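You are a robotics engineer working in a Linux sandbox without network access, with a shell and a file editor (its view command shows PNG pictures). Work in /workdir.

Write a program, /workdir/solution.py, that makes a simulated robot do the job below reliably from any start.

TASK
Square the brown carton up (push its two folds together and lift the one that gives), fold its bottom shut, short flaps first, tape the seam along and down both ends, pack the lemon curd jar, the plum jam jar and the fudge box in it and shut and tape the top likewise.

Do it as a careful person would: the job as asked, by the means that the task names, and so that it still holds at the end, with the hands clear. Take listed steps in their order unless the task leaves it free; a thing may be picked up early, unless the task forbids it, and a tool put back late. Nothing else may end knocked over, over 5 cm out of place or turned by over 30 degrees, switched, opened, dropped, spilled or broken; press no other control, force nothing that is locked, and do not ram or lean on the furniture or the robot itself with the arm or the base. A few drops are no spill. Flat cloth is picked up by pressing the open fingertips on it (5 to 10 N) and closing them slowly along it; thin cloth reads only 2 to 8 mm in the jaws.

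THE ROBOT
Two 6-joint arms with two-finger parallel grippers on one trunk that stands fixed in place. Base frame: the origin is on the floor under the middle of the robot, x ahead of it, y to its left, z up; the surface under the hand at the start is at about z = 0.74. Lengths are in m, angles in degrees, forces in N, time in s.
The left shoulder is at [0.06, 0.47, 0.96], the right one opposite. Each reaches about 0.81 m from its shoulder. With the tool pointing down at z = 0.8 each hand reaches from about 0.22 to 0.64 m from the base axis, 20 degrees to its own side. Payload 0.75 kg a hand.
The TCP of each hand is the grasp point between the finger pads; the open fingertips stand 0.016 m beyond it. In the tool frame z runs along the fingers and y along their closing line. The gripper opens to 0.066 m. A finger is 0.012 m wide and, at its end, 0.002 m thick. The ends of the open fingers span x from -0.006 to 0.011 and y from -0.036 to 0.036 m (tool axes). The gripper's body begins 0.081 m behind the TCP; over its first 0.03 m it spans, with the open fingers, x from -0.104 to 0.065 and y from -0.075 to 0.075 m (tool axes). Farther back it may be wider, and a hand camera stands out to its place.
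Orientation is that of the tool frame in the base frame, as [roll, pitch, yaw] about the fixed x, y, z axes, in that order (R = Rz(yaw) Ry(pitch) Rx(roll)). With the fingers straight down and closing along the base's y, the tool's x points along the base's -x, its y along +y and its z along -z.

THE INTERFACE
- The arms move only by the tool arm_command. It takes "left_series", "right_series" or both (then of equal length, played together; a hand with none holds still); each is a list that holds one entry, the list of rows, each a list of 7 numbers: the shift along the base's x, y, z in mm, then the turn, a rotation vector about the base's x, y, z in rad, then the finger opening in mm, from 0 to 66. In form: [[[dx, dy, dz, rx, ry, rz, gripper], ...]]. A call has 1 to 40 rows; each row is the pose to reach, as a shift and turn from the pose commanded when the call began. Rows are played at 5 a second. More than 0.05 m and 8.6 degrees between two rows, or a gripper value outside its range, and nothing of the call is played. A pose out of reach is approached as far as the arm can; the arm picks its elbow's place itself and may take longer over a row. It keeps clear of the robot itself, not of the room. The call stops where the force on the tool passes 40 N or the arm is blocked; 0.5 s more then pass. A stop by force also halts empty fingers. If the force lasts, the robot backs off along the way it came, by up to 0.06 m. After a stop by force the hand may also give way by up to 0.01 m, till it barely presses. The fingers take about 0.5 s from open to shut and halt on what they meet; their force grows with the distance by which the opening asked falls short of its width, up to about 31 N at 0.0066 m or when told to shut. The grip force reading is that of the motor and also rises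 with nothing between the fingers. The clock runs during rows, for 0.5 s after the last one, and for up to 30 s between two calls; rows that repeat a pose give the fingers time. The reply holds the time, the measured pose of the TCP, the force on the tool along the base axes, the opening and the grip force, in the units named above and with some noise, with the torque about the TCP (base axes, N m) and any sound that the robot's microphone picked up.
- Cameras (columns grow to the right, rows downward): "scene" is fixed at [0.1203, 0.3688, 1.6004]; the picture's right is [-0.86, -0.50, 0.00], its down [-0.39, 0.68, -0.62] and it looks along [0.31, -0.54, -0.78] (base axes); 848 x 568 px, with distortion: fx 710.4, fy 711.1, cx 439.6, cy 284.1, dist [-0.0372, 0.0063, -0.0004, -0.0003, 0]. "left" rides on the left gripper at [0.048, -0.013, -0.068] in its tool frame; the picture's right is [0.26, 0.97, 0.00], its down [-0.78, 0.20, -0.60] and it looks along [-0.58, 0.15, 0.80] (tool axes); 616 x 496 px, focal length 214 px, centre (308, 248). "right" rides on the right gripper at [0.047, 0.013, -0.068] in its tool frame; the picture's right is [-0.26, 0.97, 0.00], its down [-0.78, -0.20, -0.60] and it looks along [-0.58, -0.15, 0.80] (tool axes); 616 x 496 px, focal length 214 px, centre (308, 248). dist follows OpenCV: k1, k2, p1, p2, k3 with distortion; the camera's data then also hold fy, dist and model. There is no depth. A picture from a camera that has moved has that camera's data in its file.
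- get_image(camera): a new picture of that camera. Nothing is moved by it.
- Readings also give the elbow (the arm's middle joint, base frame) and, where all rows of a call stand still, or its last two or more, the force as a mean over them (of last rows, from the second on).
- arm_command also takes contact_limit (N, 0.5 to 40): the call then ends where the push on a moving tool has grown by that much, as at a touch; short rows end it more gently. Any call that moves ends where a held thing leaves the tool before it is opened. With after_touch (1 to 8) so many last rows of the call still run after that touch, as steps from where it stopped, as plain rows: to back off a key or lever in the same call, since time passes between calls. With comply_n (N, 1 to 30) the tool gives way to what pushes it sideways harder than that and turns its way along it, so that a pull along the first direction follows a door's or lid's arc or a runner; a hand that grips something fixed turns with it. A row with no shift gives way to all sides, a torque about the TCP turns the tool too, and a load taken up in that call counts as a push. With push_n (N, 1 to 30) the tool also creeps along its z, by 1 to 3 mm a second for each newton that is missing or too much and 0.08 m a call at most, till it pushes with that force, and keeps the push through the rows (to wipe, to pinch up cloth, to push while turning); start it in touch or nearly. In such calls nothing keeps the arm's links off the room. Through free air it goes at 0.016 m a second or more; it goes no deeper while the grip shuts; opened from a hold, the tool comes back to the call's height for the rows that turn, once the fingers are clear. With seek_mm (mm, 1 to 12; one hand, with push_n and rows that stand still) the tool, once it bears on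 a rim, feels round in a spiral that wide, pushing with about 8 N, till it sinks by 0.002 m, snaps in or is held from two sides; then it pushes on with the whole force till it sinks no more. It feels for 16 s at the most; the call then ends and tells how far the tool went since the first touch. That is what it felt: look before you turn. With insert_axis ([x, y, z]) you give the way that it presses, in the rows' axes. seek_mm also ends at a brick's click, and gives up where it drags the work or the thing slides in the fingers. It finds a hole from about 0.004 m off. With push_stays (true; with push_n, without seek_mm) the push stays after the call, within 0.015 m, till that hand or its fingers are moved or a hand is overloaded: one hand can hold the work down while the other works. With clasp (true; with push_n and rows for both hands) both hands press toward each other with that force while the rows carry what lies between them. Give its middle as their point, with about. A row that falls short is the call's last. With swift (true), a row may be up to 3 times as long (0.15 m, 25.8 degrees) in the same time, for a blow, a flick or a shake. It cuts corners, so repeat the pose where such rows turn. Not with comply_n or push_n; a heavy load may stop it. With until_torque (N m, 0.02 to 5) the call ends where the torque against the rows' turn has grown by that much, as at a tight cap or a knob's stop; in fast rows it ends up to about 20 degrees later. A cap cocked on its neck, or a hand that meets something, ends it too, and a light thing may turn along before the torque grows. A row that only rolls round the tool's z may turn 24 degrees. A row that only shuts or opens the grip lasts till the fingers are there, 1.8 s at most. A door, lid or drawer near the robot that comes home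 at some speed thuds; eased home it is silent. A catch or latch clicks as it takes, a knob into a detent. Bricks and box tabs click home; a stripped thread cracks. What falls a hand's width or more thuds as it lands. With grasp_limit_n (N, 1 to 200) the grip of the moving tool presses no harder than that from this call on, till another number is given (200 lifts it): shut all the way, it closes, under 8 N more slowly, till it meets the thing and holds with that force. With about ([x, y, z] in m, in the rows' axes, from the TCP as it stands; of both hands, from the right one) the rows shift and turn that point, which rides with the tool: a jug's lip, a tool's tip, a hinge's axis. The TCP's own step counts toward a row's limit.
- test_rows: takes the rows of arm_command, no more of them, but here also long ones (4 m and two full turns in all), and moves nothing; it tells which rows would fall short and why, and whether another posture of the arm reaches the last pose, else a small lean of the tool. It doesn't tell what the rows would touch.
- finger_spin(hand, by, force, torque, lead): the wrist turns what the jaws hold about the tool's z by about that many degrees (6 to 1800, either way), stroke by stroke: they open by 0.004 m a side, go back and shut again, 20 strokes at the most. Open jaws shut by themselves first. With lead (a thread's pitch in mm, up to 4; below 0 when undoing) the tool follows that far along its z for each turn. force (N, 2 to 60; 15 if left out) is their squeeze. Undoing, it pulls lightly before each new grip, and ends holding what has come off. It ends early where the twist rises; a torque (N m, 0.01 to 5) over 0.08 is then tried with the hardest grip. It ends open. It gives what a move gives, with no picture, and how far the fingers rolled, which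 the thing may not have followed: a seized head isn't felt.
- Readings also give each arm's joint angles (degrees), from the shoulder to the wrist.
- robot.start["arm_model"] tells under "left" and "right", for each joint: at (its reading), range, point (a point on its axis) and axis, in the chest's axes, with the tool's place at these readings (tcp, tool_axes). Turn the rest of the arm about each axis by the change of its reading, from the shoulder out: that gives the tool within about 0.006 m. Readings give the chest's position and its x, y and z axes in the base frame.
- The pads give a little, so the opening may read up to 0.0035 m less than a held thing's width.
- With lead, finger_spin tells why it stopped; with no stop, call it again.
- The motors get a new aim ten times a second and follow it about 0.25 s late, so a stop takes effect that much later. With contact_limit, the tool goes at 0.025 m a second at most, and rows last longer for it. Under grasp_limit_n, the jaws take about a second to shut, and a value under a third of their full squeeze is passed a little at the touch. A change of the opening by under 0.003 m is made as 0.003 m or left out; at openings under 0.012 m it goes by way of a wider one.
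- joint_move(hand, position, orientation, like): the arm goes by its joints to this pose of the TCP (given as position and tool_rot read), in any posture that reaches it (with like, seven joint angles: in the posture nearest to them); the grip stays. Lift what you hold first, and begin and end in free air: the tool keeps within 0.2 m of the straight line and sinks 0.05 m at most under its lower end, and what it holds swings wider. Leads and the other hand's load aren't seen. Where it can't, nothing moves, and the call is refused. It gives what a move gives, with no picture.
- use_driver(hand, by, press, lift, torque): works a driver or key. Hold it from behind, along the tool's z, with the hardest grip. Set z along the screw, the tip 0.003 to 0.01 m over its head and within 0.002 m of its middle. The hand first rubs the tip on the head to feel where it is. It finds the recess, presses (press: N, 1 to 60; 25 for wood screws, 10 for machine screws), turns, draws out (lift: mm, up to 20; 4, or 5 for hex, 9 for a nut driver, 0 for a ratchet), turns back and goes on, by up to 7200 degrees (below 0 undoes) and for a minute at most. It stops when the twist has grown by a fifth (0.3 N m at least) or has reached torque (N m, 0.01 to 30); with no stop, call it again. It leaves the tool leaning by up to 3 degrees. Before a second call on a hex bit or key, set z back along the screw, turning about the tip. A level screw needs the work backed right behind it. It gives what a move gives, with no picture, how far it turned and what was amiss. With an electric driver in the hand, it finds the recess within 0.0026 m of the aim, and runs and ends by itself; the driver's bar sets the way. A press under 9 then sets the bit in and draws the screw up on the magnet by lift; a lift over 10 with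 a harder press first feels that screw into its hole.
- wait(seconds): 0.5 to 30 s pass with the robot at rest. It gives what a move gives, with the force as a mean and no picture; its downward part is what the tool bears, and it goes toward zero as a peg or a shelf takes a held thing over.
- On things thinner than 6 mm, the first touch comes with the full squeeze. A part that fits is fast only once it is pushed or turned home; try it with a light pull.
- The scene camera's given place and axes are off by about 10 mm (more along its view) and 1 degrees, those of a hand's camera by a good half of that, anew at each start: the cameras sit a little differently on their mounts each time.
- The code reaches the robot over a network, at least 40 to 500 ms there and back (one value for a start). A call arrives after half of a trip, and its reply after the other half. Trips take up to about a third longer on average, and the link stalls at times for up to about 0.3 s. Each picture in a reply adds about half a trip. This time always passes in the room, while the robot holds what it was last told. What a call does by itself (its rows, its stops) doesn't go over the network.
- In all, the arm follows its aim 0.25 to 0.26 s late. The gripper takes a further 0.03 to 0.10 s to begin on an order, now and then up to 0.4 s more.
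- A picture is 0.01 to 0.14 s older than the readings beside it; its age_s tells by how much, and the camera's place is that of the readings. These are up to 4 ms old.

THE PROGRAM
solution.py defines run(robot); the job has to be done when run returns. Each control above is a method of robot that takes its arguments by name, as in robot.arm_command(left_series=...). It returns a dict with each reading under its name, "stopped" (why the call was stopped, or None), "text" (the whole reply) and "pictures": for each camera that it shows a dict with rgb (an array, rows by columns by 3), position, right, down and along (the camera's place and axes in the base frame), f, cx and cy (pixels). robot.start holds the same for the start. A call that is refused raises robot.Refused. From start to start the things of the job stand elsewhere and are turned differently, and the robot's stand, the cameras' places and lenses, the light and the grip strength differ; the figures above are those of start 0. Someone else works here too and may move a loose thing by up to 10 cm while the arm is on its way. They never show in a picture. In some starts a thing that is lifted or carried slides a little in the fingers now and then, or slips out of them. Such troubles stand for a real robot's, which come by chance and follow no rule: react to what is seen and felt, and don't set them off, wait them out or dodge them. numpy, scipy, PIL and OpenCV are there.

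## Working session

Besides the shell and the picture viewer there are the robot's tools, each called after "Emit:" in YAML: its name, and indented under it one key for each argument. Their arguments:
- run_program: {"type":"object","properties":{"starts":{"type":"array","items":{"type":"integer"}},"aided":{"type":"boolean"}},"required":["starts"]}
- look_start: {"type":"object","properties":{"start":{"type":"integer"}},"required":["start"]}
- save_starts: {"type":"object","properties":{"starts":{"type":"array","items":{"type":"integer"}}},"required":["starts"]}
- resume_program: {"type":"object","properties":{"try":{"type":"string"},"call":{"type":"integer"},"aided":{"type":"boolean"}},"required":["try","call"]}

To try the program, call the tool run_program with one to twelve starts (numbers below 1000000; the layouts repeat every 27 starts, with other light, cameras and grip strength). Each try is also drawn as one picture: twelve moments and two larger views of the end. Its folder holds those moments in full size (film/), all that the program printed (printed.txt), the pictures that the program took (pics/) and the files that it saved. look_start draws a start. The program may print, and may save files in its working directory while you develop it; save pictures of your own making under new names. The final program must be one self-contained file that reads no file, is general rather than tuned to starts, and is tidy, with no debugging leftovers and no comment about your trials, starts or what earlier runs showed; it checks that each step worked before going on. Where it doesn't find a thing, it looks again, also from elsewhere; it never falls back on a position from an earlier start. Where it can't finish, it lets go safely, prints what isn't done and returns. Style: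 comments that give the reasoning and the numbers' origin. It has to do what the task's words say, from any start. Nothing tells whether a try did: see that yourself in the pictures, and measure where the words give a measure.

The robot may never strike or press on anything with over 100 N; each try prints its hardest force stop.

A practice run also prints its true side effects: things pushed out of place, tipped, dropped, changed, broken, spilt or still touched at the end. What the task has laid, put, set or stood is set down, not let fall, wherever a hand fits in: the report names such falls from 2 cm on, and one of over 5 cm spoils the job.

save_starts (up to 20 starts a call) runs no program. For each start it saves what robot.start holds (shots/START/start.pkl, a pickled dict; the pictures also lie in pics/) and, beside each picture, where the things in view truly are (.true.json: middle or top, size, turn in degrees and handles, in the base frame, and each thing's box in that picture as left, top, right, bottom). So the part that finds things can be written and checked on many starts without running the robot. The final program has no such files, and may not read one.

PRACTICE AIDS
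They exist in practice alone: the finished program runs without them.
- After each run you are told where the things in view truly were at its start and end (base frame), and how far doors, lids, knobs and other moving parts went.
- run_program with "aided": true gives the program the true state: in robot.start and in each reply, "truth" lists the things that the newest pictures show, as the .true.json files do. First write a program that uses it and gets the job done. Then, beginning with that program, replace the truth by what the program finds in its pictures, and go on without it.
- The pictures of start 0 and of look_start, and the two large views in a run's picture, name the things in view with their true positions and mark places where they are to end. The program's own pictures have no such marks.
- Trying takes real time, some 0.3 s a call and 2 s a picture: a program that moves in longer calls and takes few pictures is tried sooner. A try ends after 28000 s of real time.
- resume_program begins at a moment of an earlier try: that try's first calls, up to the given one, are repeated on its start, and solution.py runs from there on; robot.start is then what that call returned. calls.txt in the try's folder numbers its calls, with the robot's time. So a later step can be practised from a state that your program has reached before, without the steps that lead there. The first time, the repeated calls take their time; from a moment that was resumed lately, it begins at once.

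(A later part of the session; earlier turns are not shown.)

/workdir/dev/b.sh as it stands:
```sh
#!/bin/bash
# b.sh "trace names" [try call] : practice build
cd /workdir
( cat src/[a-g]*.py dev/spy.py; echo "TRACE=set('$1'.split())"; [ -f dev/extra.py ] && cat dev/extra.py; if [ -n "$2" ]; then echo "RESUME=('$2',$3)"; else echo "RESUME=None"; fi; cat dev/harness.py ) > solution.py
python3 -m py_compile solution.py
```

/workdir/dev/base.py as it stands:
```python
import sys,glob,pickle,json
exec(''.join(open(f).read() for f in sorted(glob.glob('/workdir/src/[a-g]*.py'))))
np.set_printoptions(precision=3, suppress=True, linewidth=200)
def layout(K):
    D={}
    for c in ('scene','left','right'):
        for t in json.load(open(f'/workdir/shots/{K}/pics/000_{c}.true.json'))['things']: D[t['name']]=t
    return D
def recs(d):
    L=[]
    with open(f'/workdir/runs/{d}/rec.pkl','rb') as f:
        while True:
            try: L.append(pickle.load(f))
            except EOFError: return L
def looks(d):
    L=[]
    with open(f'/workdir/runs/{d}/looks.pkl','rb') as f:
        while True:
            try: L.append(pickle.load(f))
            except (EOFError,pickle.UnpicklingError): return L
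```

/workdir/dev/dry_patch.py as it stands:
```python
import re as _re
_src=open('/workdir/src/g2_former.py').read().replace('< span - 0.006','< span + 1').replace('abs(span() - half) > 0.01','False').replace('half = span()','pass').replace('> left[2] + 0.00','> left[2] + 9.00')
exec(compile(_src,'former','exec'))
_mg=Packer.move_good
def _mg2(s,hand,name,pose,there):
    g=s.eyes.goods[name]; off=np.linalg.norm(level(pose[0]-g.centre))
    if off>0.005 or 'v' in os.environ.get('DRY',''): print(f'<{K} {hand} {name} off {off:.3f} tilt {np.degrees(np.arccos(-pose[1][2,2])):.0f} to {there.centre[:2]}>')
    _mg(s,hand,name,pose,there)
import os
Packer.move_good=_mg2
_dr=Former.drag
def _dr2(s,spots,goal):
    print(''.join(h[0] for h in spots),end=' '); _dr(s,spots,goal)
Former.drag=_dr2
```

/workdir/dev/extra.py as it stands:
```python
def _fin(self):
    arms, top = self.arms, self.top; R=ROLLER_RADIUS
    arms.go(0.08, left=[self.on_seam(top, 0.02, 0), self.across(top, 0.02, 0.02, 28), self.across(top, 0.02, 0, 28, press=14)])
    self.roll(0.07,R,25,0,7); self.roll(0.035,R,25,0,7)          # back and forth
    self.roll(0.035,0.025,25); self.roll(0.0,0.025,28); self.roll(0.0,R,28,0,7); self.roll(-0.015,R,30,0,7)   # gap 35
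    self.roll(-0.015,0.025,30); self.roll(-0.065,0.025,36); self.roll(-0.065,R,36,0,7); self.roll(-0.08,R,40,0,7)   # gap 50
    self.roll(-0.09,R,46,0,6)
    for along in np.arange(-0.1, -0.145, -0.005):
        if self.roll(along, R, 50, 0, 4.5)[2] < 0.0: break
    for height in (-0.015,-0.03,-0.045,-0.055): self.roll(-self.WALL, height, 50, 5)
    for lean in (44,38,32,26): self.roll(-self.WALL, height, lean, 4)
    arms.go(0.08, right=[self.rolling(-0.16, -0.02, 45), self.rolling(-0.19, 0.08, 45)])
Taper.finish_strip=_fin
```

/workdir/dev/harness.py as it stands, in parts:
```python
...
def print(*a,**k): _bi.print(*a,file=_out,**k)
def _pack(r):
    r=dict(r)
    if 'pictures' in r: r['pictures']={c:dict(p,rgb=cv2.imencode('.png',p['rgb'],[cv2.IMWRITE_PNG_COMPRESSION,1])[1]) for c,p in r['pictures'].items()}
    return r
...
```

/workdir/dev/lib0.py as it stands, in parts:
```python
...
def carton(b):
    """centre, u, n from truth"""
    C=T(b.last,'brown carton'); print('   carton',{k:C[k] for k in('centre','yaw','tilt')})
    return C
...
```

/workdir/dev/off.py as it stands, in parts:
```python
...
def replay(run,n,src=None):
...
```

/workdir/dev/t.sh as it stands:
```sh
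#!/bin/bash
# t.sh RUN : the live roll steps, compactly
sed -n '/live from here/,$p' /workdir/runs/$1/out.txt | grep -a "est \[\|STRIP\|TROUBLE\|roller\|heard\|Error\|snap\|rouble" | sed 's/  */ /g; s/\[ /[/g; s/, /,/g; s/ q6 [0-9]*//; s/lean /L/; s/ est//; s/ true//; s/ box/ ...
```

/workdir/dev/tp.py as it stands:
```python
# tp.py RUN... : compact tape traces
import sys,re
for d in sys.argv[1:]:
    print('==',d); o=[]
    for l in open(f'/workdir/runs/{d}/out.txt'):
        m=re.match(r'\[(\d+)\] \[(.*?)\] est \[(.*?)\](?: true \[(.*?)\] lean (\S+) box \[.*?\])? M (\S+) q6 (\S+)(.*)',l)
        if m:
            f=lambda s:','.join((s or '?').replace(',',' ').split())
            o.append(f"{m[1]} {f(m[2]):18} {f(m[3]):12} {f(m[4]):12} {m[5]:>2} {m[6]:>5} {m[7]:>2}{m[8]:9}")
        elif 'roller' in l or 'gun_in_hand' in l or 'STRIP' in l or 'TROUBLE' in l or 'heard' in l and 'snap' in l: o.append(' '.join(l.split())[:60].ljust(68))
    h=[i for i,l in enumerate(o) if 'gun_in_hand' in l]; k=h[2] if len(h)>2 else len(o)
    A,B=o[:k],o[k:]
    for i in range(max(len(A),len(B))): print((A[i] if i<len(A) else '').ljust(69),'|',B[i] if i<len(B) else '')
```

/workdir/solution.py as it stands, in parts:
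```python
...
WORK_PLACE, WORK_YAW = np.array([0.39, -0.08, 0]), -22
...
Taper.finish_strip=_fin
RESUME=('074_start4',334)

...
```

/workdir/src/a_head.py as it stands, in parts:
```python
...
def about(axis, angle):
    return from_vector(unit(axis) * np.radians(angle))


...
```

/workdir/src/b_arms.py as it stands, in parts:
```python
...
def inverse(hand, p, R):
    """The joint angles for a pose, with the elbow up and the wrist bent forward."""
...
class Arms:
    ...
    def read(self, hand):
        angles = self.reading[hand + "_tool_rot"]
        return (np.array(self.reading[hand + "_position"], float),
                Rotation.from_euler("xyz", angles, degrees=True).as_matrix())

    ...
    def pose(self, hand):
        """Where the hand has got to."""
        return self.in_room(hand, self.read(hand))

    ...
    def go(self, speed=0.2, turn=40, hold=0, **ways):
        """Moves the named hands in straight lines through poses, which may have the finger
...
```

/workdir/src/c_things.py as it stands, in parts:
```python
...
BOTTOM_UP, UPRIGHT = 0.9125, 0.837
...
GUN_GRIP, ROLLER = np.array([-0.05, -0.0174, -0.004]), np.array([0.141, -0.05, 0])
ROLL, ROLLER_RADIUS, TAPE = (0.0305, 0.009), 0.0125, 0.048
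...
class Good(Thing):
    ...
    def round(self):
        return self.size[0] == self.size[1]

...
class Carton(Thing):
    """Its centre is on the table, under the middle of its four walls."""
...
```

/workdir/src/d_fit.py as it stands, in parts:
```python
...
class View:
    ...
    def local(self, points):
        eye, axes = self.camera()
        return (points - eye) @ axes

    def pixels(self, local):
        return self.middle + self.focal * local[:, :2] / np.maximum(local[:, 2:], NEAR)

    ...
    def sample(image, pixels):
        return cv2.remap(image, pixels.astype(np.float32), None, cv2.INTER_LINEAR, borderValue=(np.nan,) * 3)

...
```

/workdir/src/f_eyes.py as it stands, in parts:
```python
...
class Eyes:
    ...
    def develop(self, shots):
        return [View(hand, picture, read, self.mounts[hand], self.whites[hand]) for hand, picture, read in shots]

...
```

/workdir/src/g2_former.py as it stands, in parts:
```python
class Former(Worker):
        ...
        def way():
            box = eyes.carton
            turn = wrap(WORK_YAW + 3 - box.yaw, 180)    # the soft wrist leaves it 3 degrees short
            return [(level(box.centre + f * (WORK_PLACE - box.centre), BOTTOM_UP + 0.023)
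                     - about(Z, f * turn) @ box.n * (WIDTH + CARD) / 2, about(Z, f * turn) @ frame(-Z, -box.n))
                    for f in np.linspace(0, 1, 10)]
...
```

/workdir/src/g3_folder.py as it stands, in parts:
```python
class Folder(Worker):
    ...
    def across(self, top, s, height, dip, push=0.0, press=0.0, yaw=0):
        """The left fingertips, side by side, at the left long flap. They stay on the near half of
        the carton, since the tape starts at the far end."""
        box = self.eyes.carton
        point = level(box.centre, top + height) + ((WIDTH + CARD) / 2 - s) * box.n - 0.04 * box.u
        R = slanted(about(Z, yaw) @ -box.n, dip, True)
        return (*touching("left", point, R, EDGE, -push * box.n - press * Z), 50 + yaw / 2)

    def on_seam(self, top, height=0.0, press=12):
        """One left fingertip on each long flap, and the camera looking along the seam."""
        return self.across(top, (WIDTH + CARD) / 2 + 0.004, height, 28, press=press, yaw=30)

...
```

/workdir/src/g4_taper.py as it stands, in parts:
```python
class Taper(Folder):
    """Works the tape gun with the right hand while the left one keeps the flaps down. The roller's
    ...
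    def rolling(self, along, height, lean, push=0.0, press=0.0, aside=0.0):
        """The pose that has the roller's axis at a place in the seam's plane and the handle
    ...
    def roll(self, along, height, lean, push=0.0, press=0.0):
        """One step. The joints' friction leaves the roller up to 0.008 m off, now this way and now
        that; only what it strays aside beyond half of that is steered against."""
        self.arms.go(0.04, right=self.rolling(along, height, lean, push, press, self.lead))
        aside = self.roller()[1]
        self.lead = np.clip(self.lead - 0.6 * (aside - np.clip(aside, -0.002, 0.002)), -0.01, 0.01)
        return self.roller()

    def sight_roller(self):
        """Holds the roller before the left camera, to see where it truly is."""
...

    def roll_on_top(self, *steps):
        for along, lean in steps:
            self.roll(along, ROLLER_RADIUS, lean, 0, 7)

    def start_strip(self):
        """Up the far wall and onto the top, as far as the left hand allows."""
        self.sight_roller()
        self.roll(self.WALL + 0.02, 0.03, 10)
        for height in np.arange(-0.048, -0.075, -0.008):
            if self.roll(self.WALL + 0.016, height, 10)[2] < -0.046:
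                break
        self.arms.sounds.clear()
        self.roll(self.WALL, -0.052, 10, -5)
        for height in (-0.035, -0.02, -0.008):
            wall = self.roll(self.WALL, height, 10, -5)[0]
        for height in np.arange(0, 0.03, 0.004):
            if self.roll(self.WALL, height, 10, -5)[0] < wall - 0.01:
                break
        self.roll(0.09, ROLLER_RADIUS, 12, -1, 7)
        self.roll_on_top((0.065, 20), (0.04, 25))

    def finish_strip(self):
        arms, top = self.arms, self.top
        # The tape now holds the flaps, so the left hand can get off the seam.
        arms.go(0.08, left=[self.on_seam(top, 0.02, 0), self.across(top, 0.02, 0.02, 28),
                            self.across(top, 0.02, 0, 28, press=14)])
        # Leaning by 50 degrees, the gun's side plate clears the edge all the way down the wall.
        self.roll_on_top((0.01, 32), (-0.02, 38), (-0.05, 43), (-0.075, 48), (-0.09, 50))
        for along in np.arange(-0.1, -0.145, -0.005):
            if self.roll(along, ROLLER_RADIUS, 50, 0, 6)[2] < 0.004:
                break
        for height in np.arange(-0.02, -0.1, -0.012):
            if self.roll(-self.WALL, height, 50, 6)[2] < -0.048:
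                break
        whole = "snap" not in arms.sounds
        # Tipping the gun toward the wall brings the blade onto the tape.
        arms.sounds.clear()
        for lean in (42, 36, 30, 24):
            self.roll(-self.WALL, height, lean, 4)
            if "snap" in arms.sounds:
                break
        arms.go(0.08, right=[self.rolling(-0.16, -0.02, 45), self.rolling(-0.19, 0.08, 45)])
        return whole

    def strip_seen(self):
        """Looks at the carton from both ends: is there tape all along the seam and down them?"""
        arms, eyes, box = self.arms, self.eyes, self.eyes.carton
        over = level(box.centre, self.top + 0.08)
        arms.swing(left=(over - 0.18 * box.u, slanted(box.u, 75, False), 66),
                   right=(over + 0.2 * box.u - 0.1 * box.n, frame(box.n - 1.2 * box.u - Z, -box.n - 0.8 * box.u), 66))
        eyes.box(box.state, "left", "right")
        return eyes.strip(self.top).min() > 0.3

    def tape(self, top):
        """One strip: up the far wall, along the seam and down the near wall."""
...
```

```bash
cd /workdir && cat > /tmp/cm.py <<'EOF'
exec(open('/workdir/dev/base.py').read())
class E: pass
T=Taper(None,E()); T.eyes.carton=Carton(WORK_PLACE,WORK_YAW); h=about(Y,-53)@np.diag([1,-1,-1]); T.eyes.gun_grip=h@-GUN_GRIP+0.005*X,h
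def free(*a):
    p,R=T.rolling(*a); o,t=T.eyes.gun_grip; return T.eyes.carton.axes.T@(p+R@(o+t@ROLLER))*1000
for T.top in (BOTTOM_UP,UPRIGHT):
    for al,z,lean in ((0.119,-0.03,10),(0.06,0.0125,20),(-0.05,0.0125,43),(-0.1,0.0125,50),(-0.119,-0.03,50),(-0.119,-0.03,60),(-0.119,-0.03,40),(-0.1,0.0125,20)):
        print(T.top,al,z,lean,'push',np.round((free(al,z,lean,5,0)-free(al,z,lean))/5,1),'press',np.round((free(al,z,lean,0,5)-free(al,z,lean))/5,1),'q',np.round(inverse('right',*T.rolling(al,z,lean))))
EOF
python3 /tmp/cm.py
```

```text
0.9125 0.119 -0.03 10 push [12.4 -3.1  1.9] press [-0.7 -1.4 -3.2] q [ 34.  16.   0.  70.  15.  55. -43.]
0.9125 0.06 0.0125 20 push [11.7 -2.7  3.1] press [-1.9 -1.2 -3.4] q [ 49.   6.   0.  80.  -6.  51. -26.]
0.9125 -0.05 0.0125 43 push [ 9.  -2.1  4.7] press [-4.1 -0.7 -5.1] q [ 84.   5.   0.  92. -56.  59.  19.]
0.9125 -0.1 0.0125 50 push [ 7.9 -1.7  4.7] press [-4.2 -0.7 -5.8] q [ 95.  12.   0.  89. -64.  70.  26.]
0.9125 -0.119 -0.03 50 push [ 7.9 -1.5  4.6] press [-4.1 -0.8 -5.7] q [ 97.  16.   0.  92. -66.  69.  34.]
0.9125 -0.119 -0.03 60 push [ 6.4 -1.5  4.1] press [-3.9 -0.7 -7. ] q [102.  23.   0.  90. -73.  75.  37.]
0.9125 -0.119 -0.03 40 push [ 9.5 -1.6  4.5] press [-3.7 -1.  -4.5] q [ 92.  10.   0.  92. -56.  62.  29.]
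0.9125 -0.1 0.0125 20 push [11.9 -1.7  2.8] press [-1.8 -1.2 -3. ] q [ 73.   2.   0.  85. -24.  56.   3.]
0.837 0.119 -0.03 10 push [12.2 -2.6  2.2] press [-1.  -1.7 -3.2] q [ 34.  18.   0.  83.  18.  42. -48.]
0.837 0.06 0.0125 20 push [11.1 -2.4  3. ] press [-2.  -1.6 -3.4] q [ 49.   7.   0.  93.  -7.  37. -23.]
0.837 -0.05 0.0125 43 push [ 8.9 -2.1  4.6] press [-3.9 -1.  -4.9] q [ 84.   9.   0. 102. -64.  53.  33.]
0.837 -0.1 0.0125 50 push [ 7.9 -1.7  4.5] press [-4.  -0.9 -5.7] q [ 95.  17.   0.  97. -69.  64.  39.]
0.837 -0.119 -0.03 50 push [ 7.9 -1.6  4.4] press [-3.9 -1.  -5.6] q [ 97.  22.   0.  98. -71.  64.  46.]
0.837 -0.119 -0.03 60 push [ 6.5 -1.6  3.9] press [-3.7 -0.9 -6.8] q [102.  30.   0.  95. -76.  72.  48.]
0.837 -0.119 -0.03 40 push [ 9.4 -1.6  4.3] press [-3.5 -1.1 -4.4] q [ 92.  15.   0. 101. -63.  55.  42.]
0.837 -0.1 0.0125 20 push [11.6 -1.8  2.6] press [-1.6 -1.5 -2.9] q [ 73.   3.   0.  98. -29.  44.  11.]
```

```bash
cd /workdir && grep -n "look gun r" runs/074_start4/out.txt | head -3 | cut -c1-80; cat > /tmp/gv.py <<'EOF'
import sys; sys.path.insert(0,'/workdir/dev'); from off import replay
import numpy as np,cv2
n=int(sys.argv[1]); g=replay('074_start4',n); J=g['JOB']; e=J.eyes; L=g['_load']('/workdir/runs/074_start4')
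v=e.develop([('right',g['_unpack'](L[n][2])['pictures']['right'],J.arms.read('right'))])[0]; v.pose=J.arms.pose('right')
ims=[]
for z in (0.029,0.0):
    x,y=np.meshgrid(np.arange(-0.05,0.18,0.0003),np.arange(0.08,-0.08,-0.0003)); P=e.gun.centre+np.stack([x,y,0*x+z],-1).reshape(-1,3)@e.gun.axes.T
    im=np.nan_to_num(v.sample(v.rgb,v.pixels(v.local(P)).reshape(*x.shape,2)))[:,:,::-1].clip(0,255).astype(np.uint8).copy()
    for k in range(-40,180,20): cv2.putText(im,str(k),(int((k+50)/0.3),12),0,0.4,(255,0,0)); cv2.line(im,(int((k+50)/0.3),0),(int((k+50)/0.3),533),(255,200,200),1)
    for k in range(-60,80,20): cv2.putText(im,str(k),(0,int((80-k)/0.3)),0,0.4,(255,0,0)); cv2.line(im,(0,int((80-k)/0.3)),(770,int((80-k)/0.3)),(255,200,200),1)
    ims.append(im)
cv2.imwrite('/tmp/a.png',np.hstack(ims))
EOF
python3 /tmp/gv.py 142
```

```text
(no output)
```

View /tmp/a.png

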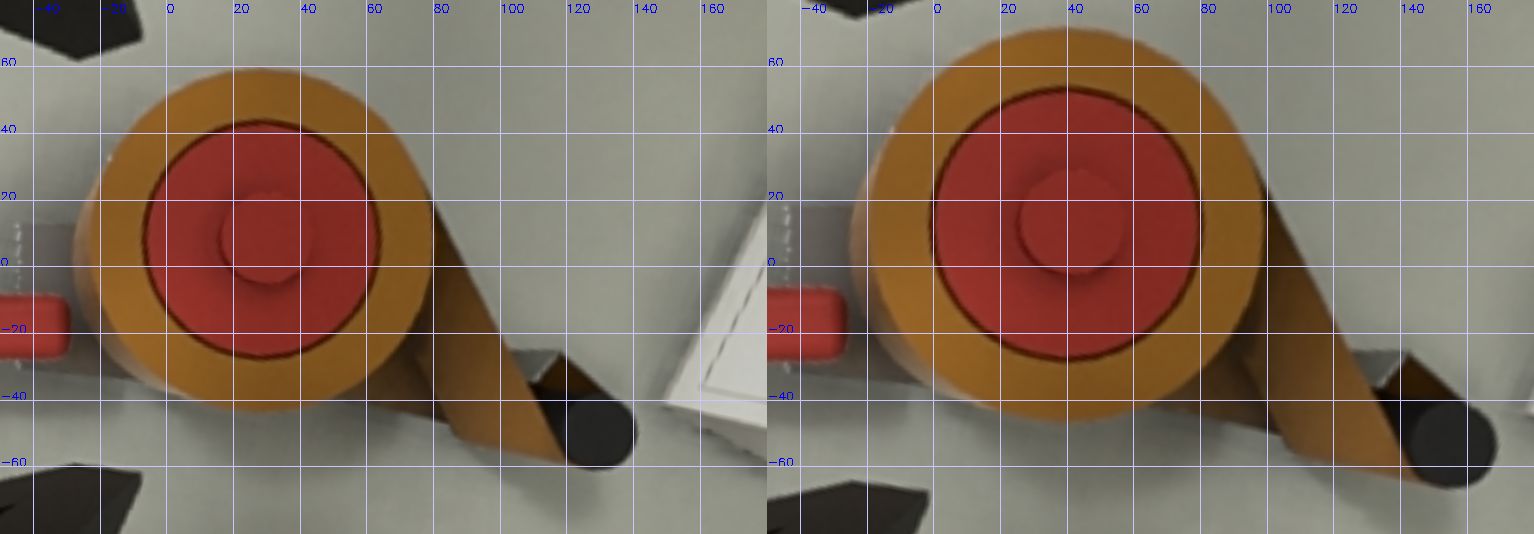

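```bash
cd /workdir && for r in 048_start11 049_start11 050_start11 051_start11 052_start11 054_start2 054_start3 054_start4 054_start10 056_start11 068_start11 071_start4; do echo "== $r"; grep -a -B2 "snap" runs/$r/out.txt | tail -3 | sed 's/  */ /g' | cut -c1-260; done 2>/dev/null | head -60; python3 dev/tp.py 074_start0 | cut -c1-68 | tail -12
```

```text
== 048_start11
[123] (-0.12, -0.055, 50, 1, 0) est [-110. 2. -52.] true [-122. -1. -51.] lean 49 roll -1 yaw -2 slip [ 4. -1. -4.] M 0.47 w=22.4 LF 24 box [-0. 3.] 0 q6=58
[124] (-0.12, -0.055, 44, 1, 0) est [-112. 4. -51.] true [-123. 2. -49.] lean 43 roll -1 yaw -2 slip [ 4. -1. -4.] M 0.43 w=22.4 LF 24 box [-0. 3.] 0 q6=52
[125] (-0.12, -0.055, 38, 1, 0) est [-114. 3. -52.] true [-125. -1. -50.] lean 37 roll -0 yaw -2 slip [ 3. -1. -4.] M 0.41 w=22.4 LF 24 box [-0. 3.] 0 q6=48 heard: snap
== 049_start11
[123] (-0.12, -0.055, 33, 1, 0) est [-85. 13. -11.] true [-65. 13. 11.] lean 50 roll -0 yaw 5 slip [ 2. -0. 7.] M -1.63 w=23.1 LF 20 box [-1. 5.] 0 q6=44
[124] (-0.16, -0.02, 45) est [-150. 3. -10.] true [-151. 5. -0.] lean 47 roll -2 yaw -0 slip [3. 0. 0.] M 0.44 w=21.8 LF 21 box [-0. 2.] 0 q6=60 heard: rip
[125] (-0.2, 0.06, 45) est [-189. 5. 71.] true [-188. 5. 81.] lean 47 roll -3 yaw -1 slip [ 4. -0. -0.] M 0.29 w=21.8 LF 20 box [-0. 2.] 0 q6=72 heard: snap
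== 050_start11
[123] (-0.12, -0.055, 33, 1, 0) est [-85. 13. -11.] true [-65. 13. 11.] lean 50 roll -0 yaw 5 slip [ 2. -0. 7.] M -1.63 w=23.1 LF 20 box [-1. 5.] 0 q6=44
[124] (-0.16, -0.02, 45) est [-150. 3. -10.] true [-151. 5. -0.] lean 47 roll -2 yaw -0 slip [3. 0. 0.] M 0.44 w=21.8 LF 21 box [-0. 2.] 0 q6=60 heard: rip
[125] (-0.2, 0.06, 45) est [-189. 5. 71.] true [-188. 5. 81.] lean 47 roll -3 yaw -1 slip [ 4. -0. -0.] M 0.29 w=21.8 LF 20 box [-0. 2.] 0 q6=72 heard: snap
== 051_start11
[123] (-0.12, -0.055, 33, 1, 0) est [-85. 13. -11.] true [-65. 13. 11.] lean 50 roll -0 yaw 5 slip [ 2. -0. 7.] M -1.63 w=23.1 LF 20 box [-1. 5.] 0 q6=44
[124] (-0.16, -0.02, 45) est [-150. 3. -10.] true [-151. 5. -0.] lean 47 roll -2 yaw -0 slip [3. 0. 0.] M 0.44 w=21.8 LF 21 box [-0. 2.] 0 q6=60 heard: rip
[125] (-0.2, 0.06, 45) est [-189. 5. 71.] true [-188. 5. 81.] lean 47 roll -3 yaw -1 slip [ 4. -0. -0.] M 0.29 w=21.8 LF 20 box [-0. 2.] 0 q6=72 heard: snap
== 052_start11
[123] (-0.12, -0.055, 33, 1, 0) est [-85. 13. -11.] true [-65. 13. 11.] lean 50 roll -0 yaw 5 slip [ 2. -0. 7.] M -1.63 w=23.1 LF 20 box [-1. 5.] 0 q6=44
[124] (-0.16, -0.02, 45) est [-150. 3. -10.] true [-151. 5. -0.] lean 47 roll -2 yaw -0 slip [3. 0. 0.] M 0.44 w=21.8 LF 21 box [-0. 2.] 0 q6=60 heard: rip
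[125] (-0.2, 0.06, 45) est [-189. 5. 71.] true [-188. 5. 81.] lean 47 roll -3 yaw -1 slip [ 4. -0. -0.] M 0.29 w=21.8 LF 20 box [-0. 2.] 0 q6=72 heard: snap
== 054_start2
== 054_start3
== 054_start4
== 054_start10
== 056_start11
== 068_start11
[241] roll(np.float64(-0.1260439652458163), np.float64(-0.08042825469225676), 35, 1) est [-89. 20. -30.] true [-55. 10. 13.] lean 60 box [-0. 2.] M -1.86 LF 22 q6 43 rip
[242] roll(np.float64(-0.1260439652458163), np.float64(-0.08042825469225676), 30, 1) est [-87. 20. -29.] true [-46. 9. 12.] lean 57 box [-0. 2.] M -1.95 LF 22 q6 38
[243] tape est [ -43. -193. 128.] true [ -37. -206. 130.] lean 30 box [-0. 1.] M 0.23 LF 22 q6 65 rip snap
== 071_start4
226 -120,12,50,0,6     -137,-4,-7   -141,0,-17   44  0.28 73        
227 -119,-8,50,1,0     -104,-1,5    -127,3,-4    53  0.55 76        
228 -119,-25,50,2,0    -98,0,0      -122,4,-10   54  0.41 76 rip    
229 -119,-40,50,2,0    -98,-1,-15   -121,4,-24   55  0.44 75        
230 -119,-55,50,2,0    -98,-1,-30   -123,4,-41   54  0.43 74        
231 -119,-55,42,1,0    -102,2,-48   -126,7,-57   45  0.10 67        
232 -119,-55,36,1,0    -101,1,-49   -125,6,-58   39  0.11 62        
233 -119,-55,30,1,0    -104,2,-50   -128,6,-60   33  0.16 58 snap   
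                                                                    
                                                                    
                                                                    
                                                                    
```

```bash
cd /workdir && grep -a "snap" runs/075_start4/out.txt runs/074_start4/out.txt runs/074_start11/out.txt runs/074_start0/out.txt | sed 's/  */ /g' | sed -E 's/^(.{95}).*( (rip |snap ?)+)$/\1 ...\2/' | cut -c6-140
```

```text
075_start4/out.txt:[199] finish_strip:1695 r [ 122 38 1162] e[ 2 2 -6] F[ 3 -10 -8] w23 C[ ... snap
074_start4/out.txt:[194] finish_strip:1690 r [ 122 38 1161] e[ 1 3 -7] F[ 4 -10 -8] w22 C[ ... snap
074_start4/out.txt:[351] [95, 12, 14, -2, 3] est [90 3 15] true [96 -1 13] lean 13 box [-2 0] M 0.14 q6 43 snap rip
074_start4/out.txt:[358] [-75, 12, 48, 0, 4] est [-72 -2 13] true [-71 -4 13] lean 47 box  ... snap
074_start4/out.txt:[370] finish_strip:1690 r [ 121 53 1080] e[ 4 4 -13] F[ 1 -3 -7] w22 C[ ... snap
074_start11/out.txt:[209] [-119, -55, 30, 1, 0] est [-106 1 -50] true [-128 0 -53] lean 32 ... snap
074_start11/out.txt:[362] [119, -42, 10, -4, 0] est [112 -5 -47] true [121 -3 -48] lean 9 box [2 7] M -0.97 q6 35 snap rip
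074_start11/out.txt:[363] [119, -20, 10, -2, 0] est [107 -1 -31] true [122 1 -31] lean 10 box [2 7] M -0.18 q6 38 snap rip
074_start11/out.txt:[371] [95, 12, 14, -2, 3] est [86 2 14] true [92 3 13] lean 12 box [2 7] M 0.14 q6 38 snap rip
074_start11/out.txt:[378] [-75, 12, 48, 0, 4] est [-75 -4 13] true [-74 -9 13] lean 46 box ... snap
074_start11/out.txt:[390] finish_strip:1690 r [ 104 45 1080] e[ 1 5 -15] F[-1 1 -8] w22 C[ ... snap
074_start0/out.txt:[233] [-119, -55, 30, 1, 0] est [-104 2 -50] true [-128 6 -60] lean 33  ... snap
074_start0/out.txt:[387] [119, -52, 10, -4, 0] est [113 2 -47] true [122 2 -49] lean 9 box [-4 2] M -0.91 q6 39 rip snap rip
074_start0/out.txt:[397] [95, 12, 14, -2, 3] est [88 2 14] true [99 2 13] lean 14 box [-4 2] M 0.16 q6 43 snap rip
074_start0/out.txt:[404] [-75, 12, 48, 0, 4] est [-74 -3 13] true [-71 -2 13] lean 47 box  ... snap
074_start0/out.txt:[417] finish_strip:1690 r [ 123 45 1077] e[ 3 4 -15] F[ 1 -2 -8] w22 C[ ... snap
```

```bash
cd /workdir && rm dev/extra.py && python3 - <<'EOF'
p='src/g4_taper.py'; s=open(p).read()
a=s.index('    def roll_on_top'); b=s.index('    def strip_seen')
s=s[:a]+'''    def start_strip(self):
        """Up the far wall and onto the top, as far as the left hand allows."""
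        self.sight_roller()
        self.roll(self.WALL + 0.02, 0.03, 10)
        self.roll(self.WALL + 0.016, -0.058, 10)
        self.roll(self.WALL, -0.058, 10, -2)
        self.arms.sounds.clear()
        for height in (-0.045, -0.025, -0.008):
            wall = self.roll(self.WALL, height, 10, -5)[0]
        # Pushed on like that, the roller would leap 0.04 m along the top. So the push is taken
        # off as soon as the wall gives way.
        for height in np.arange(0, 0.03, 0.004):
            along, _, reached = self.roll(self.WALL, height, 10, -5)
            if reached > (0 if along < wall - 0.003 else ROLLER_RADIUS):
                break
        self.roll(self.WALL - 0.012, height + 0.01, 10, -1)
        self.roll(0.098, ROLLER_RADIUS, 12, -1, 7)
        for along, lean in ((0.07, 18), (0.04, 25)):
            self.roll(along, ROLLER_RADIUS, lean, 0, 7)

    def finish_strip(self):
        arms, top = self.arms, self.top
        # The tape now holds the flaps, so the left hand can get off the seam.
        arms.go(0.08, left=[self.on_seam(top, 0.02, 0), self.across(top, 0.02, 0.02, 28),
                            self.across(top, 0.02, 0, 28, press=14)])
        # Leaning by 54 degrees, the gun's side plate clears the edge till the roller is 0.06 m down.
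        for along, lean in ((0.01, 32), (-0.02, 38), (-0.05, 44), (-0.075, 49), (-0.09, 52)):
            rolled = self.roll(along, ROLLER_RADIUS, lean, 0, 7)[2]
        for along in np.arange(-0.105, -0.145, -0.006):
            if self.roll(along, ROLLER_RADIUS, 54, 0, 5.5)[2] < rolled - 0.004:
                break
        # The roller drops off the edge, and has to be well below it before it is pushed back on.
        for height in np.arange(-0.02, -0.05, -0.007):
            reached = self.roll(-self.WALL - 0.006, height, 54)[2]
            if reached < -0.008:
                break
        for height in np.linspace(height - 0.004, height - reached - 0.056, 4):
            self.roll(-self.WALL, height, 54, 5)
        whole = "snap" not in arms.sounds
        # Tipping the gun toward the wall brings the blade onto the tape.
        arms.sounds.clear()
        for lean in (42, 36, 30, 24):
            self.roll(-self.WALL, height + 0.008, lean, 3)
            if "snap" in arms.sounds:
                break
        arms.go(0.08, right=[self.rolling(-0.16, -0.02, 45), self.rolling(-0.19, 0.08, 45)])
        return whole

'''+s[b:]
open(p,'w').write(s)
EOF
sed -i 's/| cut -c1-110/| sed -E "s\/^(\\[[0-9]+\\] [a-z_]+):.* (snap|rip)$\/\\1 \\2\/" | cut -c1-110/' dev/t.sh
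python3 dev/dry.py 4 11 0; bash dev/b.sh "tape stop" 074_start4 334
```

```text
r lr 4 636; r 11 660; r lr 0 667; 
```

Emit:
resume_program:
  try: "074_start4"
  call: 334
  aided: true

```text
start 4: the program ran to its end; ended at 654 s after 54 calls; force stops 0; side effects: none; picture: runs/078_start4/film.png
truly, at the start (base frame, m): brown carton middle [0.341, -0.131, 0.742], turned -44.0 degrees; lemon curd jar middle [0.315, 0.182, 0.772], turned -136.0 degrees; brown carton inside top [0.312, -0.161, 0.818], turned -44.0 degrees; plum jam jar middle [0.387, 0.087, 0.772], turned 77.0 degrees; fudge box middle [0.463, 0.229, 0.757], turned 36.0 degrees; brown carton left wall middle [0.319, -0.11, 0.748], turned to 2.0 degrees (shut 90.0, open 0.0); brown carton left bottom flap middle [0.262, -0.169, 0.748], turned to 0.0 degrees (shut 90.0, open 0.0); brown carton left top flap middle [0.377, -0.051, 0.748], turned to 0.0 degrees (shut 90.0, open 0.0); brown carton front bottom flap middle [0.281, -0.193, 0.742], turned to 0.0 degrees (shut 90.0, open 0.0); brown carton front top flap middle [0.401, -0.069, 0.742], turned to 0.0 degrees (shut 90.0, open 0.0); brown carton back wall middle [0.449, -0.235, 0.751], turned to 178.0 degrees (shut 90.0, open 0.0); brown carton back bottom flap middle [0.389, -0.297, 0.751], turned to 0.0 degrees (shut 90.0, open 0.0); brown carton back top flap middle [0.509, -0.173, 0.751], turned to 0.0 degrees (shut 90.0, open 0.0); red tape gun middle [0.422, -0.47, 0.769], turned 20.0 degrees
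truly, at the end (base frame, m): brown carton middle [0.354, -0.155, 0.79], turned 155.0 degrees; brown carton right top flap middle [0.322, -0.054, 0.834], turned to 90.0 degrees (shut 90.0, open 0.0); brown carton right wall middle [0.286, -0.04, 0.79], turned to 87.4 degrees (shut 90.0, open 0.0); brown carton left top flap middle [0.445, -0.114, 0.831], turned to 94.0 degrees (shut 90.0, open 0.0); brown carton back top flap middle [0.397, -0.048, 0.838], turned to 90.3 degrees (shut 90.0, open 0.0); brown carton left wall middle [0.481, -0.128, 0.79], turned to 87.4 degrees (shut 90.0, open 0.0); brown carton front top flap middle [0.37, -0.121, 0.838], turned to 90.2 degrees (shut 90.0, open 0.0); brown carton back wall middle [0.412, -0.013, 0.79], turned to 92.6 degrees (shut 90.0, open 0.0); carton leaflet middle [0.764, -0.245, 0.873], turned -98.0 degrees; red tape gun middle [0.427, -0.462, 0.769], turned 20.0 degrees
truly, parts that move: brown carton left wall turns from 90 (shut) to 0 (open) degrees: 2 at the start, 2 to 87.4 on the way, 87.4 at the end; brown carton left bottom flap turns from 90 (shut) to 0 (open) degrees: 0 at the start, 0 to 0 on the way, 0 at the end; brown carton left top flap turns from 90 (shut) to 0 (open) degrees: 0 at the start, 0 to 94.1 on the way, 94 at the end; brown carton front bottom flap turns from 90 (shut) to 0 (open) degrees: 0 at the start, 0 to 90 on the way, 90 at the end; brown carton front top flap turns from 90 (shut) to 0 (open) degrees: 0 at the start, 0 to 90.3 on the way, 90.2 at the end; brown carton back wall turns from 90 (shut) to 0 (open) degrees: 178 at the start, 92.6 to 178 on the way, 92.6 at the end; brown carton back bottom flap turns from 90 (shut) to 0 (open) degrees: 0 at the start, 0 to 0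 on the way, 0 at the end; brown carton back top flap turns from 90 (shut) to 0 (open) degrees: 0 at the start, 0 to 90.3 on the way, 90.3 at the end
```

```bash
cd /workdir && bash dev/t.sh 078_start4
```

```text
[335] [25,30,10,0,0] [35 9 37] [36 11 44] L11 [-2 0] M 0.29
[336] look roller l s0.78 u0 [-1 3 8 0 0 0] 
[337] [139,30,10,0,0] [147 1 39] [152 -2 38] L12 [-2 0] M 0.00
[338] [135,-58,10,0,0] [147 5 -42] [151 2 -44] L12 [-2 0] M 0.24
[339] [119,-58,10,-2,0] [116 1 -58] [121 -1 -60] L9 [-2 0] M -0.25
[340] [119,-45,10,-5,0] [98 -5 -51] [121 -7 -56] L10 [-2 0] M -1.06 rip
[341] [119,-25,10,-5,0] [96 -1 -34] [121 -5 -38] L10 [-2 0] M -0.89 snap rip
[342] [119,-8,10,-5,0] [96 0 -17] [121 -4 -21] L10 [-2 0] M -0.87
[343] [119,0,10,-5,0] [96 0 -8] [123 -5 -13] L10 [-2 0] M -0.89 rip
[344] [119,4,10,-5,0] [96 0 -5] [123 -4 -9] L11 [-2 0] M -0.90
[345] [119,8,10,-5,0] [96 1 -1] [123 -4 -5] L10 [-3 0] M -0.88
[346] [119,12,10,-5,0] [92 5 9] [118 2 6] L10 [-3 0] M -0.76 rip
[347] [107,22,10,-1,0] [103 3 19] [109 1 16] L9 [-3 0] M 0.23
[348] [98,12,12,-1,7] [112 -14 -2] [122 -15 -6] L14 [-3 0] M -0.48 rip
[349] [70,12,18,0,7] [100 -14 -5] [123 -16 -5] L26 [-3 0] M -0.62
[350] [40,12,25,0,7] [44 12 10] [72 6 13] L32 [-3 0] M -0.36 rip
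[352] [10,12,32,0,7] [11 6 9] [36 0 14] L38 [-3 0] M -0.34 rip
[353] [-20,12,38,0,7] [-27 3 8] [-6 -1 13] L41 [-3 0] M -0.02 rip
[354] [-50,12,44,0,7] [-52 -1 7] [-32 -3 13] L48 [-3 0] M -0.39 rip
[355] [-75,12,49,0,7] [-78 0 5] [-61 -3 12] L52 [-3 0] M -0.50 rip
[356] [-90,12,52,0,7] [-92 0 5] [-75 -1 12] L55 [-3 0] M -0.55 rip
[357] [-105,12,54,0,6] [-107 0 5] [-91 -3 13] L57 [-3 0] M -0.06 rip
[358] [-111,12,54,0,6] [-113 1 4] [-96 -3 14] L57 [-3 0] M -0.12
[359] [-117,12,54,0,6] [-120 1 5] [-104 -3 13] L57 [-3 0] M -0.10
[360] [-123,12,54,0,6] [-127 2 4] [-113 -2 10] L56 [-3 0] M -0.02
[361] [-129,12,54,0,6] [-137 0 -2] [-138 -3 -12] L48 [-3 0] M 0.33
[362] [-125,-20,54,0,0] [-122 7 -2] [-124 4 -12] L54 [-3 0] M 0.59
[363] [-125,-27,54,0,0] [-121 5 -6] [-124 1 -17] L54 [-3 0] M 0.45
[364] [-125,-34,54,0,0] [-121 3 -13] [-124 -1 -24] L54 [-3 0] M 0.48
[365] [-119,-38,54,5,0] [-109 4 -4] [-123 -3 -28] L54 [-3 0] M 1.43 rip
[366] [-119,-51,54,5,0] [-109 3 -12] [-123 -1 -36] L54 [-2 0] M 1.15
[367] [-119,-64,54,5,0] [-109 2 -26] [-122 -2 -50] L54 [-2 0] M 1.15 rip snap rip
[368] [-119,-77,54,5,0] [-109 1 -39] [-122 -2 -62] L55 [-2 0] M 1.09
[369] [-119,-69,42,3,0] [-106 0 -51] [-121 -5 -70] L42 [-2 0] M 0.65
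[370] [-119,-69,36,3,0] [-110 1 -50] [-127 -2 -66] L36 [-2 0] M 0.60
[371] [-119,-69,30,3,0] [-116 4 -50] [-135 -1 -64] L29 [-2 0] M 0.62
[372] [-119,-69,24,3,0] [-122 6 -49] [-140 1 -60] L23 [-2 0] M 0.71
[373] finish_strip snap
[388] STRIP near 17778### ######99887776666666 8889###3 far
```

```bash
cd /workdir && python3 - <<'EOF'
p='src/g4_taper.py'; s=open(p).read()
s=s.replace('''        self.roll(self.WALL - 0.012, height + 0.01, 10, -1)
        self.roll(0.098, ROLLER_RADIUS, 12, -1, 7)
''','''        for along in (0.096, 0.09, 0.084):
            if self.roll(along, height + 0.008, 10, -1)[0] < 0.096:
                break
        self.roll(along - 0.004, ROLLER_RADIUS, 12, -1, 7)
''')
s=s.replace("height - reached - 0.056, 4)","height - reached - 0.05, 4)").replace("height + 0.008, lean, 3)","height + 0.012, lean, 3)")
open(p,'w').write(s)
EOF
bash dev/b.sh "tape stop" 074_start0 201
```

```text
(no output)
```

Emit:
resume_program:
  try: "074_start0"
  call: 201
  aided: true

```text
start 0: the program ran to its end; ended at 429 s after 53 calls; force stops 0; side effects: none; picture: runs/079_start0/film.png
truly, at the start (base frame, m): brown carton middle [0.396, -0.131, 0.742], turned -110.0 degrees; lemon curd jar middle [0.314, 0.042, 0.772], turned 162.0 degrees; brown carton inside top [0.356, -0.117, 0.818], turned -110.0 degrees; plum jam jar middle [0.558, 0.129, 0.772], turned -64.0 degrees; fudge box middle [0.434, 0.211, 0.757], turned -163.0 degrees; brown carton left bottom flap middle [0.329, -0.075, 0.748], turned to 0.0 degrees (shut 90.0, open 0.0); brown carton left wall middle [0.406, -0.103, 0.748], turned to 2.0 degrees (shut 90.0, open 0.0); brown carton front bottom flap middle [0.315, -0.102, 0.742], turned to 0.0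 degrees (shut 90.0, open 0.0); brown carton back bottom flap middle [0.264, -0.243, 0.751], turned to 0.0 degrees (shut 90.0, open 0.0); brown carton back wall middle [0.345, -0.272, 0.751], turned to 178.0 degrees (shut 90.0, open 0.0); brown carton left top flap middle [0.484, -0.131, 0.748], turned to 0.0 degrees (shut 90.0, open 0.0); brown carton front top flap middle [0.477, -0.16, 0.742], turned to 0.0 degrees (shut 90.0, open 0.0); brown carton back top flap middle [0.426, -0.301, 0.751], turned to 0.0 degrees (shut 90.0, open 0.0)
truly, at the end (base frame, m): brown carton middle [0.273, -0.102, 0.864], turned -22.0 degrees; lemon curd jar middle [0.36, -0.806, 0.772], turned 57.0 degrees; brown carton inside top [0.302, -0.031, 0.906], turned -22.0 degrees; plum jam jar middle [0.469, -0.699, 0.772], turned -167.0 degrees; fudge box middle [0.362, -0.705, 0.757], turned 46.0 degrees; brown carton left bottom flap middle [0.241, -0.008, 0.903], turned to 98.1 degrees (shut 90.0, open 0.0); brown carton front bottom flap middle [0.288, -0.067, 0.912], turned to 90.5 degrees (shut 90.0, open 0.0); brown carton back bottom flap middle [0.323, 0.003, 0.912], turned to 90.4 degrees (shut 90.0, open 0.0); brown carton left wall middle [0.206, 0.008, 0.864], turned to 87.4 degrees (shut 90.0, open 0.0); brown carton right bottom flap middle [0.37, -0.056, 0.904], turned to 96.4 degrees (shut 90.0, open 0.0); brown carton back wall middle [0.337, 0.038, 0.864], turned to 92.6 degrees (shut 90.0, open 0.0); brown carton left top flap middle [0.206, 0.008, 0.782], turned to 0.0 degrees (shut 90.0, open 0.0); brown carton right wall middle [0.404, -0.072, 0.864], turned to 87.4 degrees (shut 90.0, open 0.0); brown carton front top flap middle [0.274, -0.101, 0.778],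 turned to 1.1 degrees (shut 90.0, open 0.0); brown carton back top flap middle [0.337, 0.038, 0.778], turned to 0.6 degrees (shut 90.0, open 0.0); brown carton right top flap middle [0.404, -0.072, 0.782], turned to 0.0 degrees (shut 90.0, open 0.0)
truly, parts that move: brown carton left bottom flap turns from 90 (shut) to 0 (open) degrees: 0 at the start, 0 to 168.8 on the way, 98.1 at the end; brown carton left wall turns from 90 (shut) to 0 (open) degrees: 2 at the start, 2 to 135 on the way, 87.4 at the end; brown carton front bottom flap turns from 90 (shut) to 0 (open) degrees: 0 at the start, -3 to 90.5 on the way, 90.5 at the end; brown carton back bottom flap turns from 90 (shut) to 0 (open) degrees: 0 at the start, 0 to 90.5 on the way, 90.4 at the end; brown carton back wall turns from 90 (shut) to 0 (open) degrees: 178 at the start, 45 to 178 on the way, 92.6 at the end; brown carton left top flap turns from 90 (shut) to 0 (open) degrees: 0 at the start, 0 to 0 on the way, 0 at the end; brown carton front top flap turns from 90 (shut) to 0 (open) degrees: 0 at the start, -6.4 to 2.8 on the way, 1.1 at the end; brown carton back top flap turns from 90 (shut) to 0 (open) degrees: 0 at the start, -0.6 to 8.3 on the way, 0.6 at the end
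<run_path>.Trouble: the carton is not where it was
```

```bash
cd /workdir && bash dev/t.sh 079_start0; grep -a -B12 -A12 TROUBLE runs/074_start25/out.txt | sed 's/  */ /g' | cut -c1-170 | head -50
```

```text
[202] [25,30,10,0,0] [29 8 25] [32 9 32] L9 [-3 1] M 0.26
[203] look roller l s0.82 u0 [1 0 8 0 0 0] 
[204] [139,30,10,0,0] [142 2 38] [142 1 35] L10 [-3 1] M -0.02
[205] [135,-58,10,0,0] [139 0 -65] [140 -3 -67] L9 [-3 1] M 0.23
[206] [119,-58,10,-2,0] [117 0 -64] [121 0 -66] L8 [-3 1] M -0.39
[207] [119,-45,10,-5,0] [97 0 -44] [119 -1 -48] L10 [-3 1] M -1.36 rip
[208] [119,-25,10,-5,0] [97 2 -20] [120 2 -24] L10 [-3 1] M -1.22
[209] [119,-8,10,-5,0] [97 2 -1] [121 1 -5] L10 [-3 1] M -1.24 rip
[210] [119,0,10,-5,0] [92 5 11] [114 2 6] L9 [-3 1] M -0.94 rip
[211] [96,8,10,-1,0] [96 2 5] [115 0 2] L13 [-3 1] M 0.04
[212] [92,12,12,-1,7] [98 -13 -13] [120 -14 -16] L15 [-3 1] M -0.28
[213] [70,12,18,0,7] [98 -15 -12] [120 -13 -10] L24 [-3 1] M -0.69
[214] [40,12,25,0,7] [62 -5 -11] [120 -10 -7] L30 [-40 7] M -0.61 rip
[216] [10,12,32,0,7] [26 0 -11] [119 -7 -9] L32 [-88 10] M -0.71
[217] [-20,12,38,0,7] [-4 3 -4] [116 2 4] L42 [-104 10] M -0.79 rip
[218] [-50,12,44,0,7] [-65 15 2] [52 11 12] L45 [-104 10] M -0.13 rip
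[219] [-75,12,49,0,7] [-89 8 1] [27 3 11] L49 [-104 10] M -0.27 rip
[220] [-90,12,52,0,7] [-100 1 0] [14 -2 11] L53 [-104 10] M -0.52
[221] [-105,12,54,0,6] [-112 0 -1] [1 -4 11] L55 [-104 10] M -0.15 rip
[222] [-111,12,54,0,6] [-118 0 -1] [-4 -4 13] L56 [-104 10] M -0.16
[223] [-117,12,54,0,6] [-125 1 0] [-11 -4 13] L56 [-104 10] M -0.20
[224] [-123,12,54,0,6] [-130 1 -1] [-19 -4 11] L55 [-104 10] M -0.19
[225] [-129,12,54,0,6] [-135 1 0] [-22 -5 11] L55 [-104 10] M -0.18
[226] [-135,12,54,0,6] [-142 1 0] [-29 -5 13] L56 [-104 10] M -0.14
[227] [-141,12,54,0,6] [-148 1 -1] [-35 -4 11] L55 [-104 10] M -0.14
[228] [-125,-20,54,0,0] [-118 6 2] [-9 -1 12] L60 [-104 10] M -0.03
[229] [-125,-27,54,0,0] [-113 5 1] [-7 -2 10] L61 [-104 10] M -0.49 rip
[230] [-125,-34,54,0,0] [-110 5 1] [-4 -1 11] L62 [-104 10] M -0.86
[231] [-125,-41,54,0,0] [-109 3 -3] [-1 -1 12] L65 [-104 10] M -1.09
[232] [-125,-48,54,0,0] [-107 4 -4] [3 0 11] L66 [-104 10] M -1.43
[233] [-119,-52,54,5,0] [-77 -4 -4] [31 -8 10] L69 [-104 11] M -0.33 rip
[234] [-119,-66,54,5,0] [-72 -2 -4] [35 -5 11] L72 [-103 11] M -1.24
[235] [-119,-80,54,5,0] [-67 1 -5] [40 -4 12] L74 [-103 11] M -2.15
[236] [-119,-94,54,5,0] [-66 4 -14] [45 -12 13] L78 [-103 9] M -2.42
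[237] [-119,-82,42,3,0] [-68 6 -24] [62 -26 16] L69 [-103 9] M -2.27
[238] [-119,-82,36,3,0] [-64 7 -23] [71 -29 16] L64 [-103 9] M -2.39
[239] [-119,-82,30,3,0] [-61 9 -24] [83 -30 16] L60 [-103 9] M -2.36
[240] [-119,-82,24,3,0] [-51 5 -30] [106 -45 15] L57 [-103 9] M -2.32
[241] finish_strip snap
Trouble: the carton is not where it was
 raise Trouble(f"the {name} is not where it was")
<run_path>.Trouble: the carton is not where it was
[6] look carton flat lrlrlr s0.87 u9 [ 0.466 -0.3 -41.717] d[-3 13] 1.3 ang [2 0 0 0 0] | lw=2 C[0.414, -0.262, 0.742] y-43 t0 
[6] look gun lrlrlr s0.87 u53 [ 0.44 -0.602 30.539] d[ 3 29] 1 tilt 0 z 0.769
[6] look good fudge box lrlrlr s0.97 u15 [ 0.39 0.074 -109.955] d[10 23] 0 tilt 0 z 0.757
[6] look good first jar lrlrlr s0.95 u10 [0.481 0.05 0. ] d[16 22] 0 tilt 0 z 0.772
[6] look good second jar lrlrlr s0.93 u6 [ 0.658 -0.026 0. ] d[29 19] 0 tilt 0 z 0.772
[9] look good fudge box r s0.88 u0 [ 0.381 0.062 -111.048] d[ 1 11] -1 tilt 0 z 0.757
[11] look good fudge box r s0.92 u1 [ 0.382 0.06 -111.156] d[2 9] -1 tilt 0 z 0.757
[20] TROUBLE in ['put', 'move_good', 'clear_goods'] 1071 stopped in row 1 (right hand): the force on the tool passed its limit at 40 N (the readings are from after the st
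Trouble: stopped in row 1 (right hand): the force on the tool passed its limit at 40 N (the readings are from after the stop); the commanded pose is now the measured one
[39] look carton flat lrlrlr s0.97 u12 [ 0.47 -0.303 -42.44 ] 
[39] look gun lrlrlr s0.97 u8 [ 0.438 -0.616 30.244] d[ 1 15] 0 tilt 0 z 0.769
[39] NO good fudge box lrlrlr s0.00 u0 [ 0.382 0.06 -111.156] d[ 23 967] -67 tilt 0 z 0.757
[39] NO good fudge box lrlrlr s0.00 u0 [ 0.382 0.06 -111.156] d[ 23 967] -67 tilt 0 z 0.757
[39] look good first jar lrlrlr s0.93 u3 [0.474 0.038 0. ] d[ 9 10] 0 tilt 0 z 0.772
[39] look good second jar lrlrlr s0.76 u7 [ 0.642 -0.038 0. ] d[13 7] 0 tilt 0 z 0.772
[42] NO good fudge box r s0.00 u0 [ 0.382 0.06 -111.156] d[ 23 967] -67 tilt 0 z 0.757
Trouble: the fudge box is not to be seen
[53] look carton flat lrlrlr s0.98 u6 [ 0.467 -0.304 -42.348] 
[53] look gun lrlrlr s0.97 u6 [ 0.436 -0.617 30.197] d[-1 14] 0 tilt 0 z 0.769
[53] NO good fudge box lrlrlr s0.00 u0 [ 0.382 0.06 -111.156] d[ 23 967] -67 tilt 0 z 0.757
```

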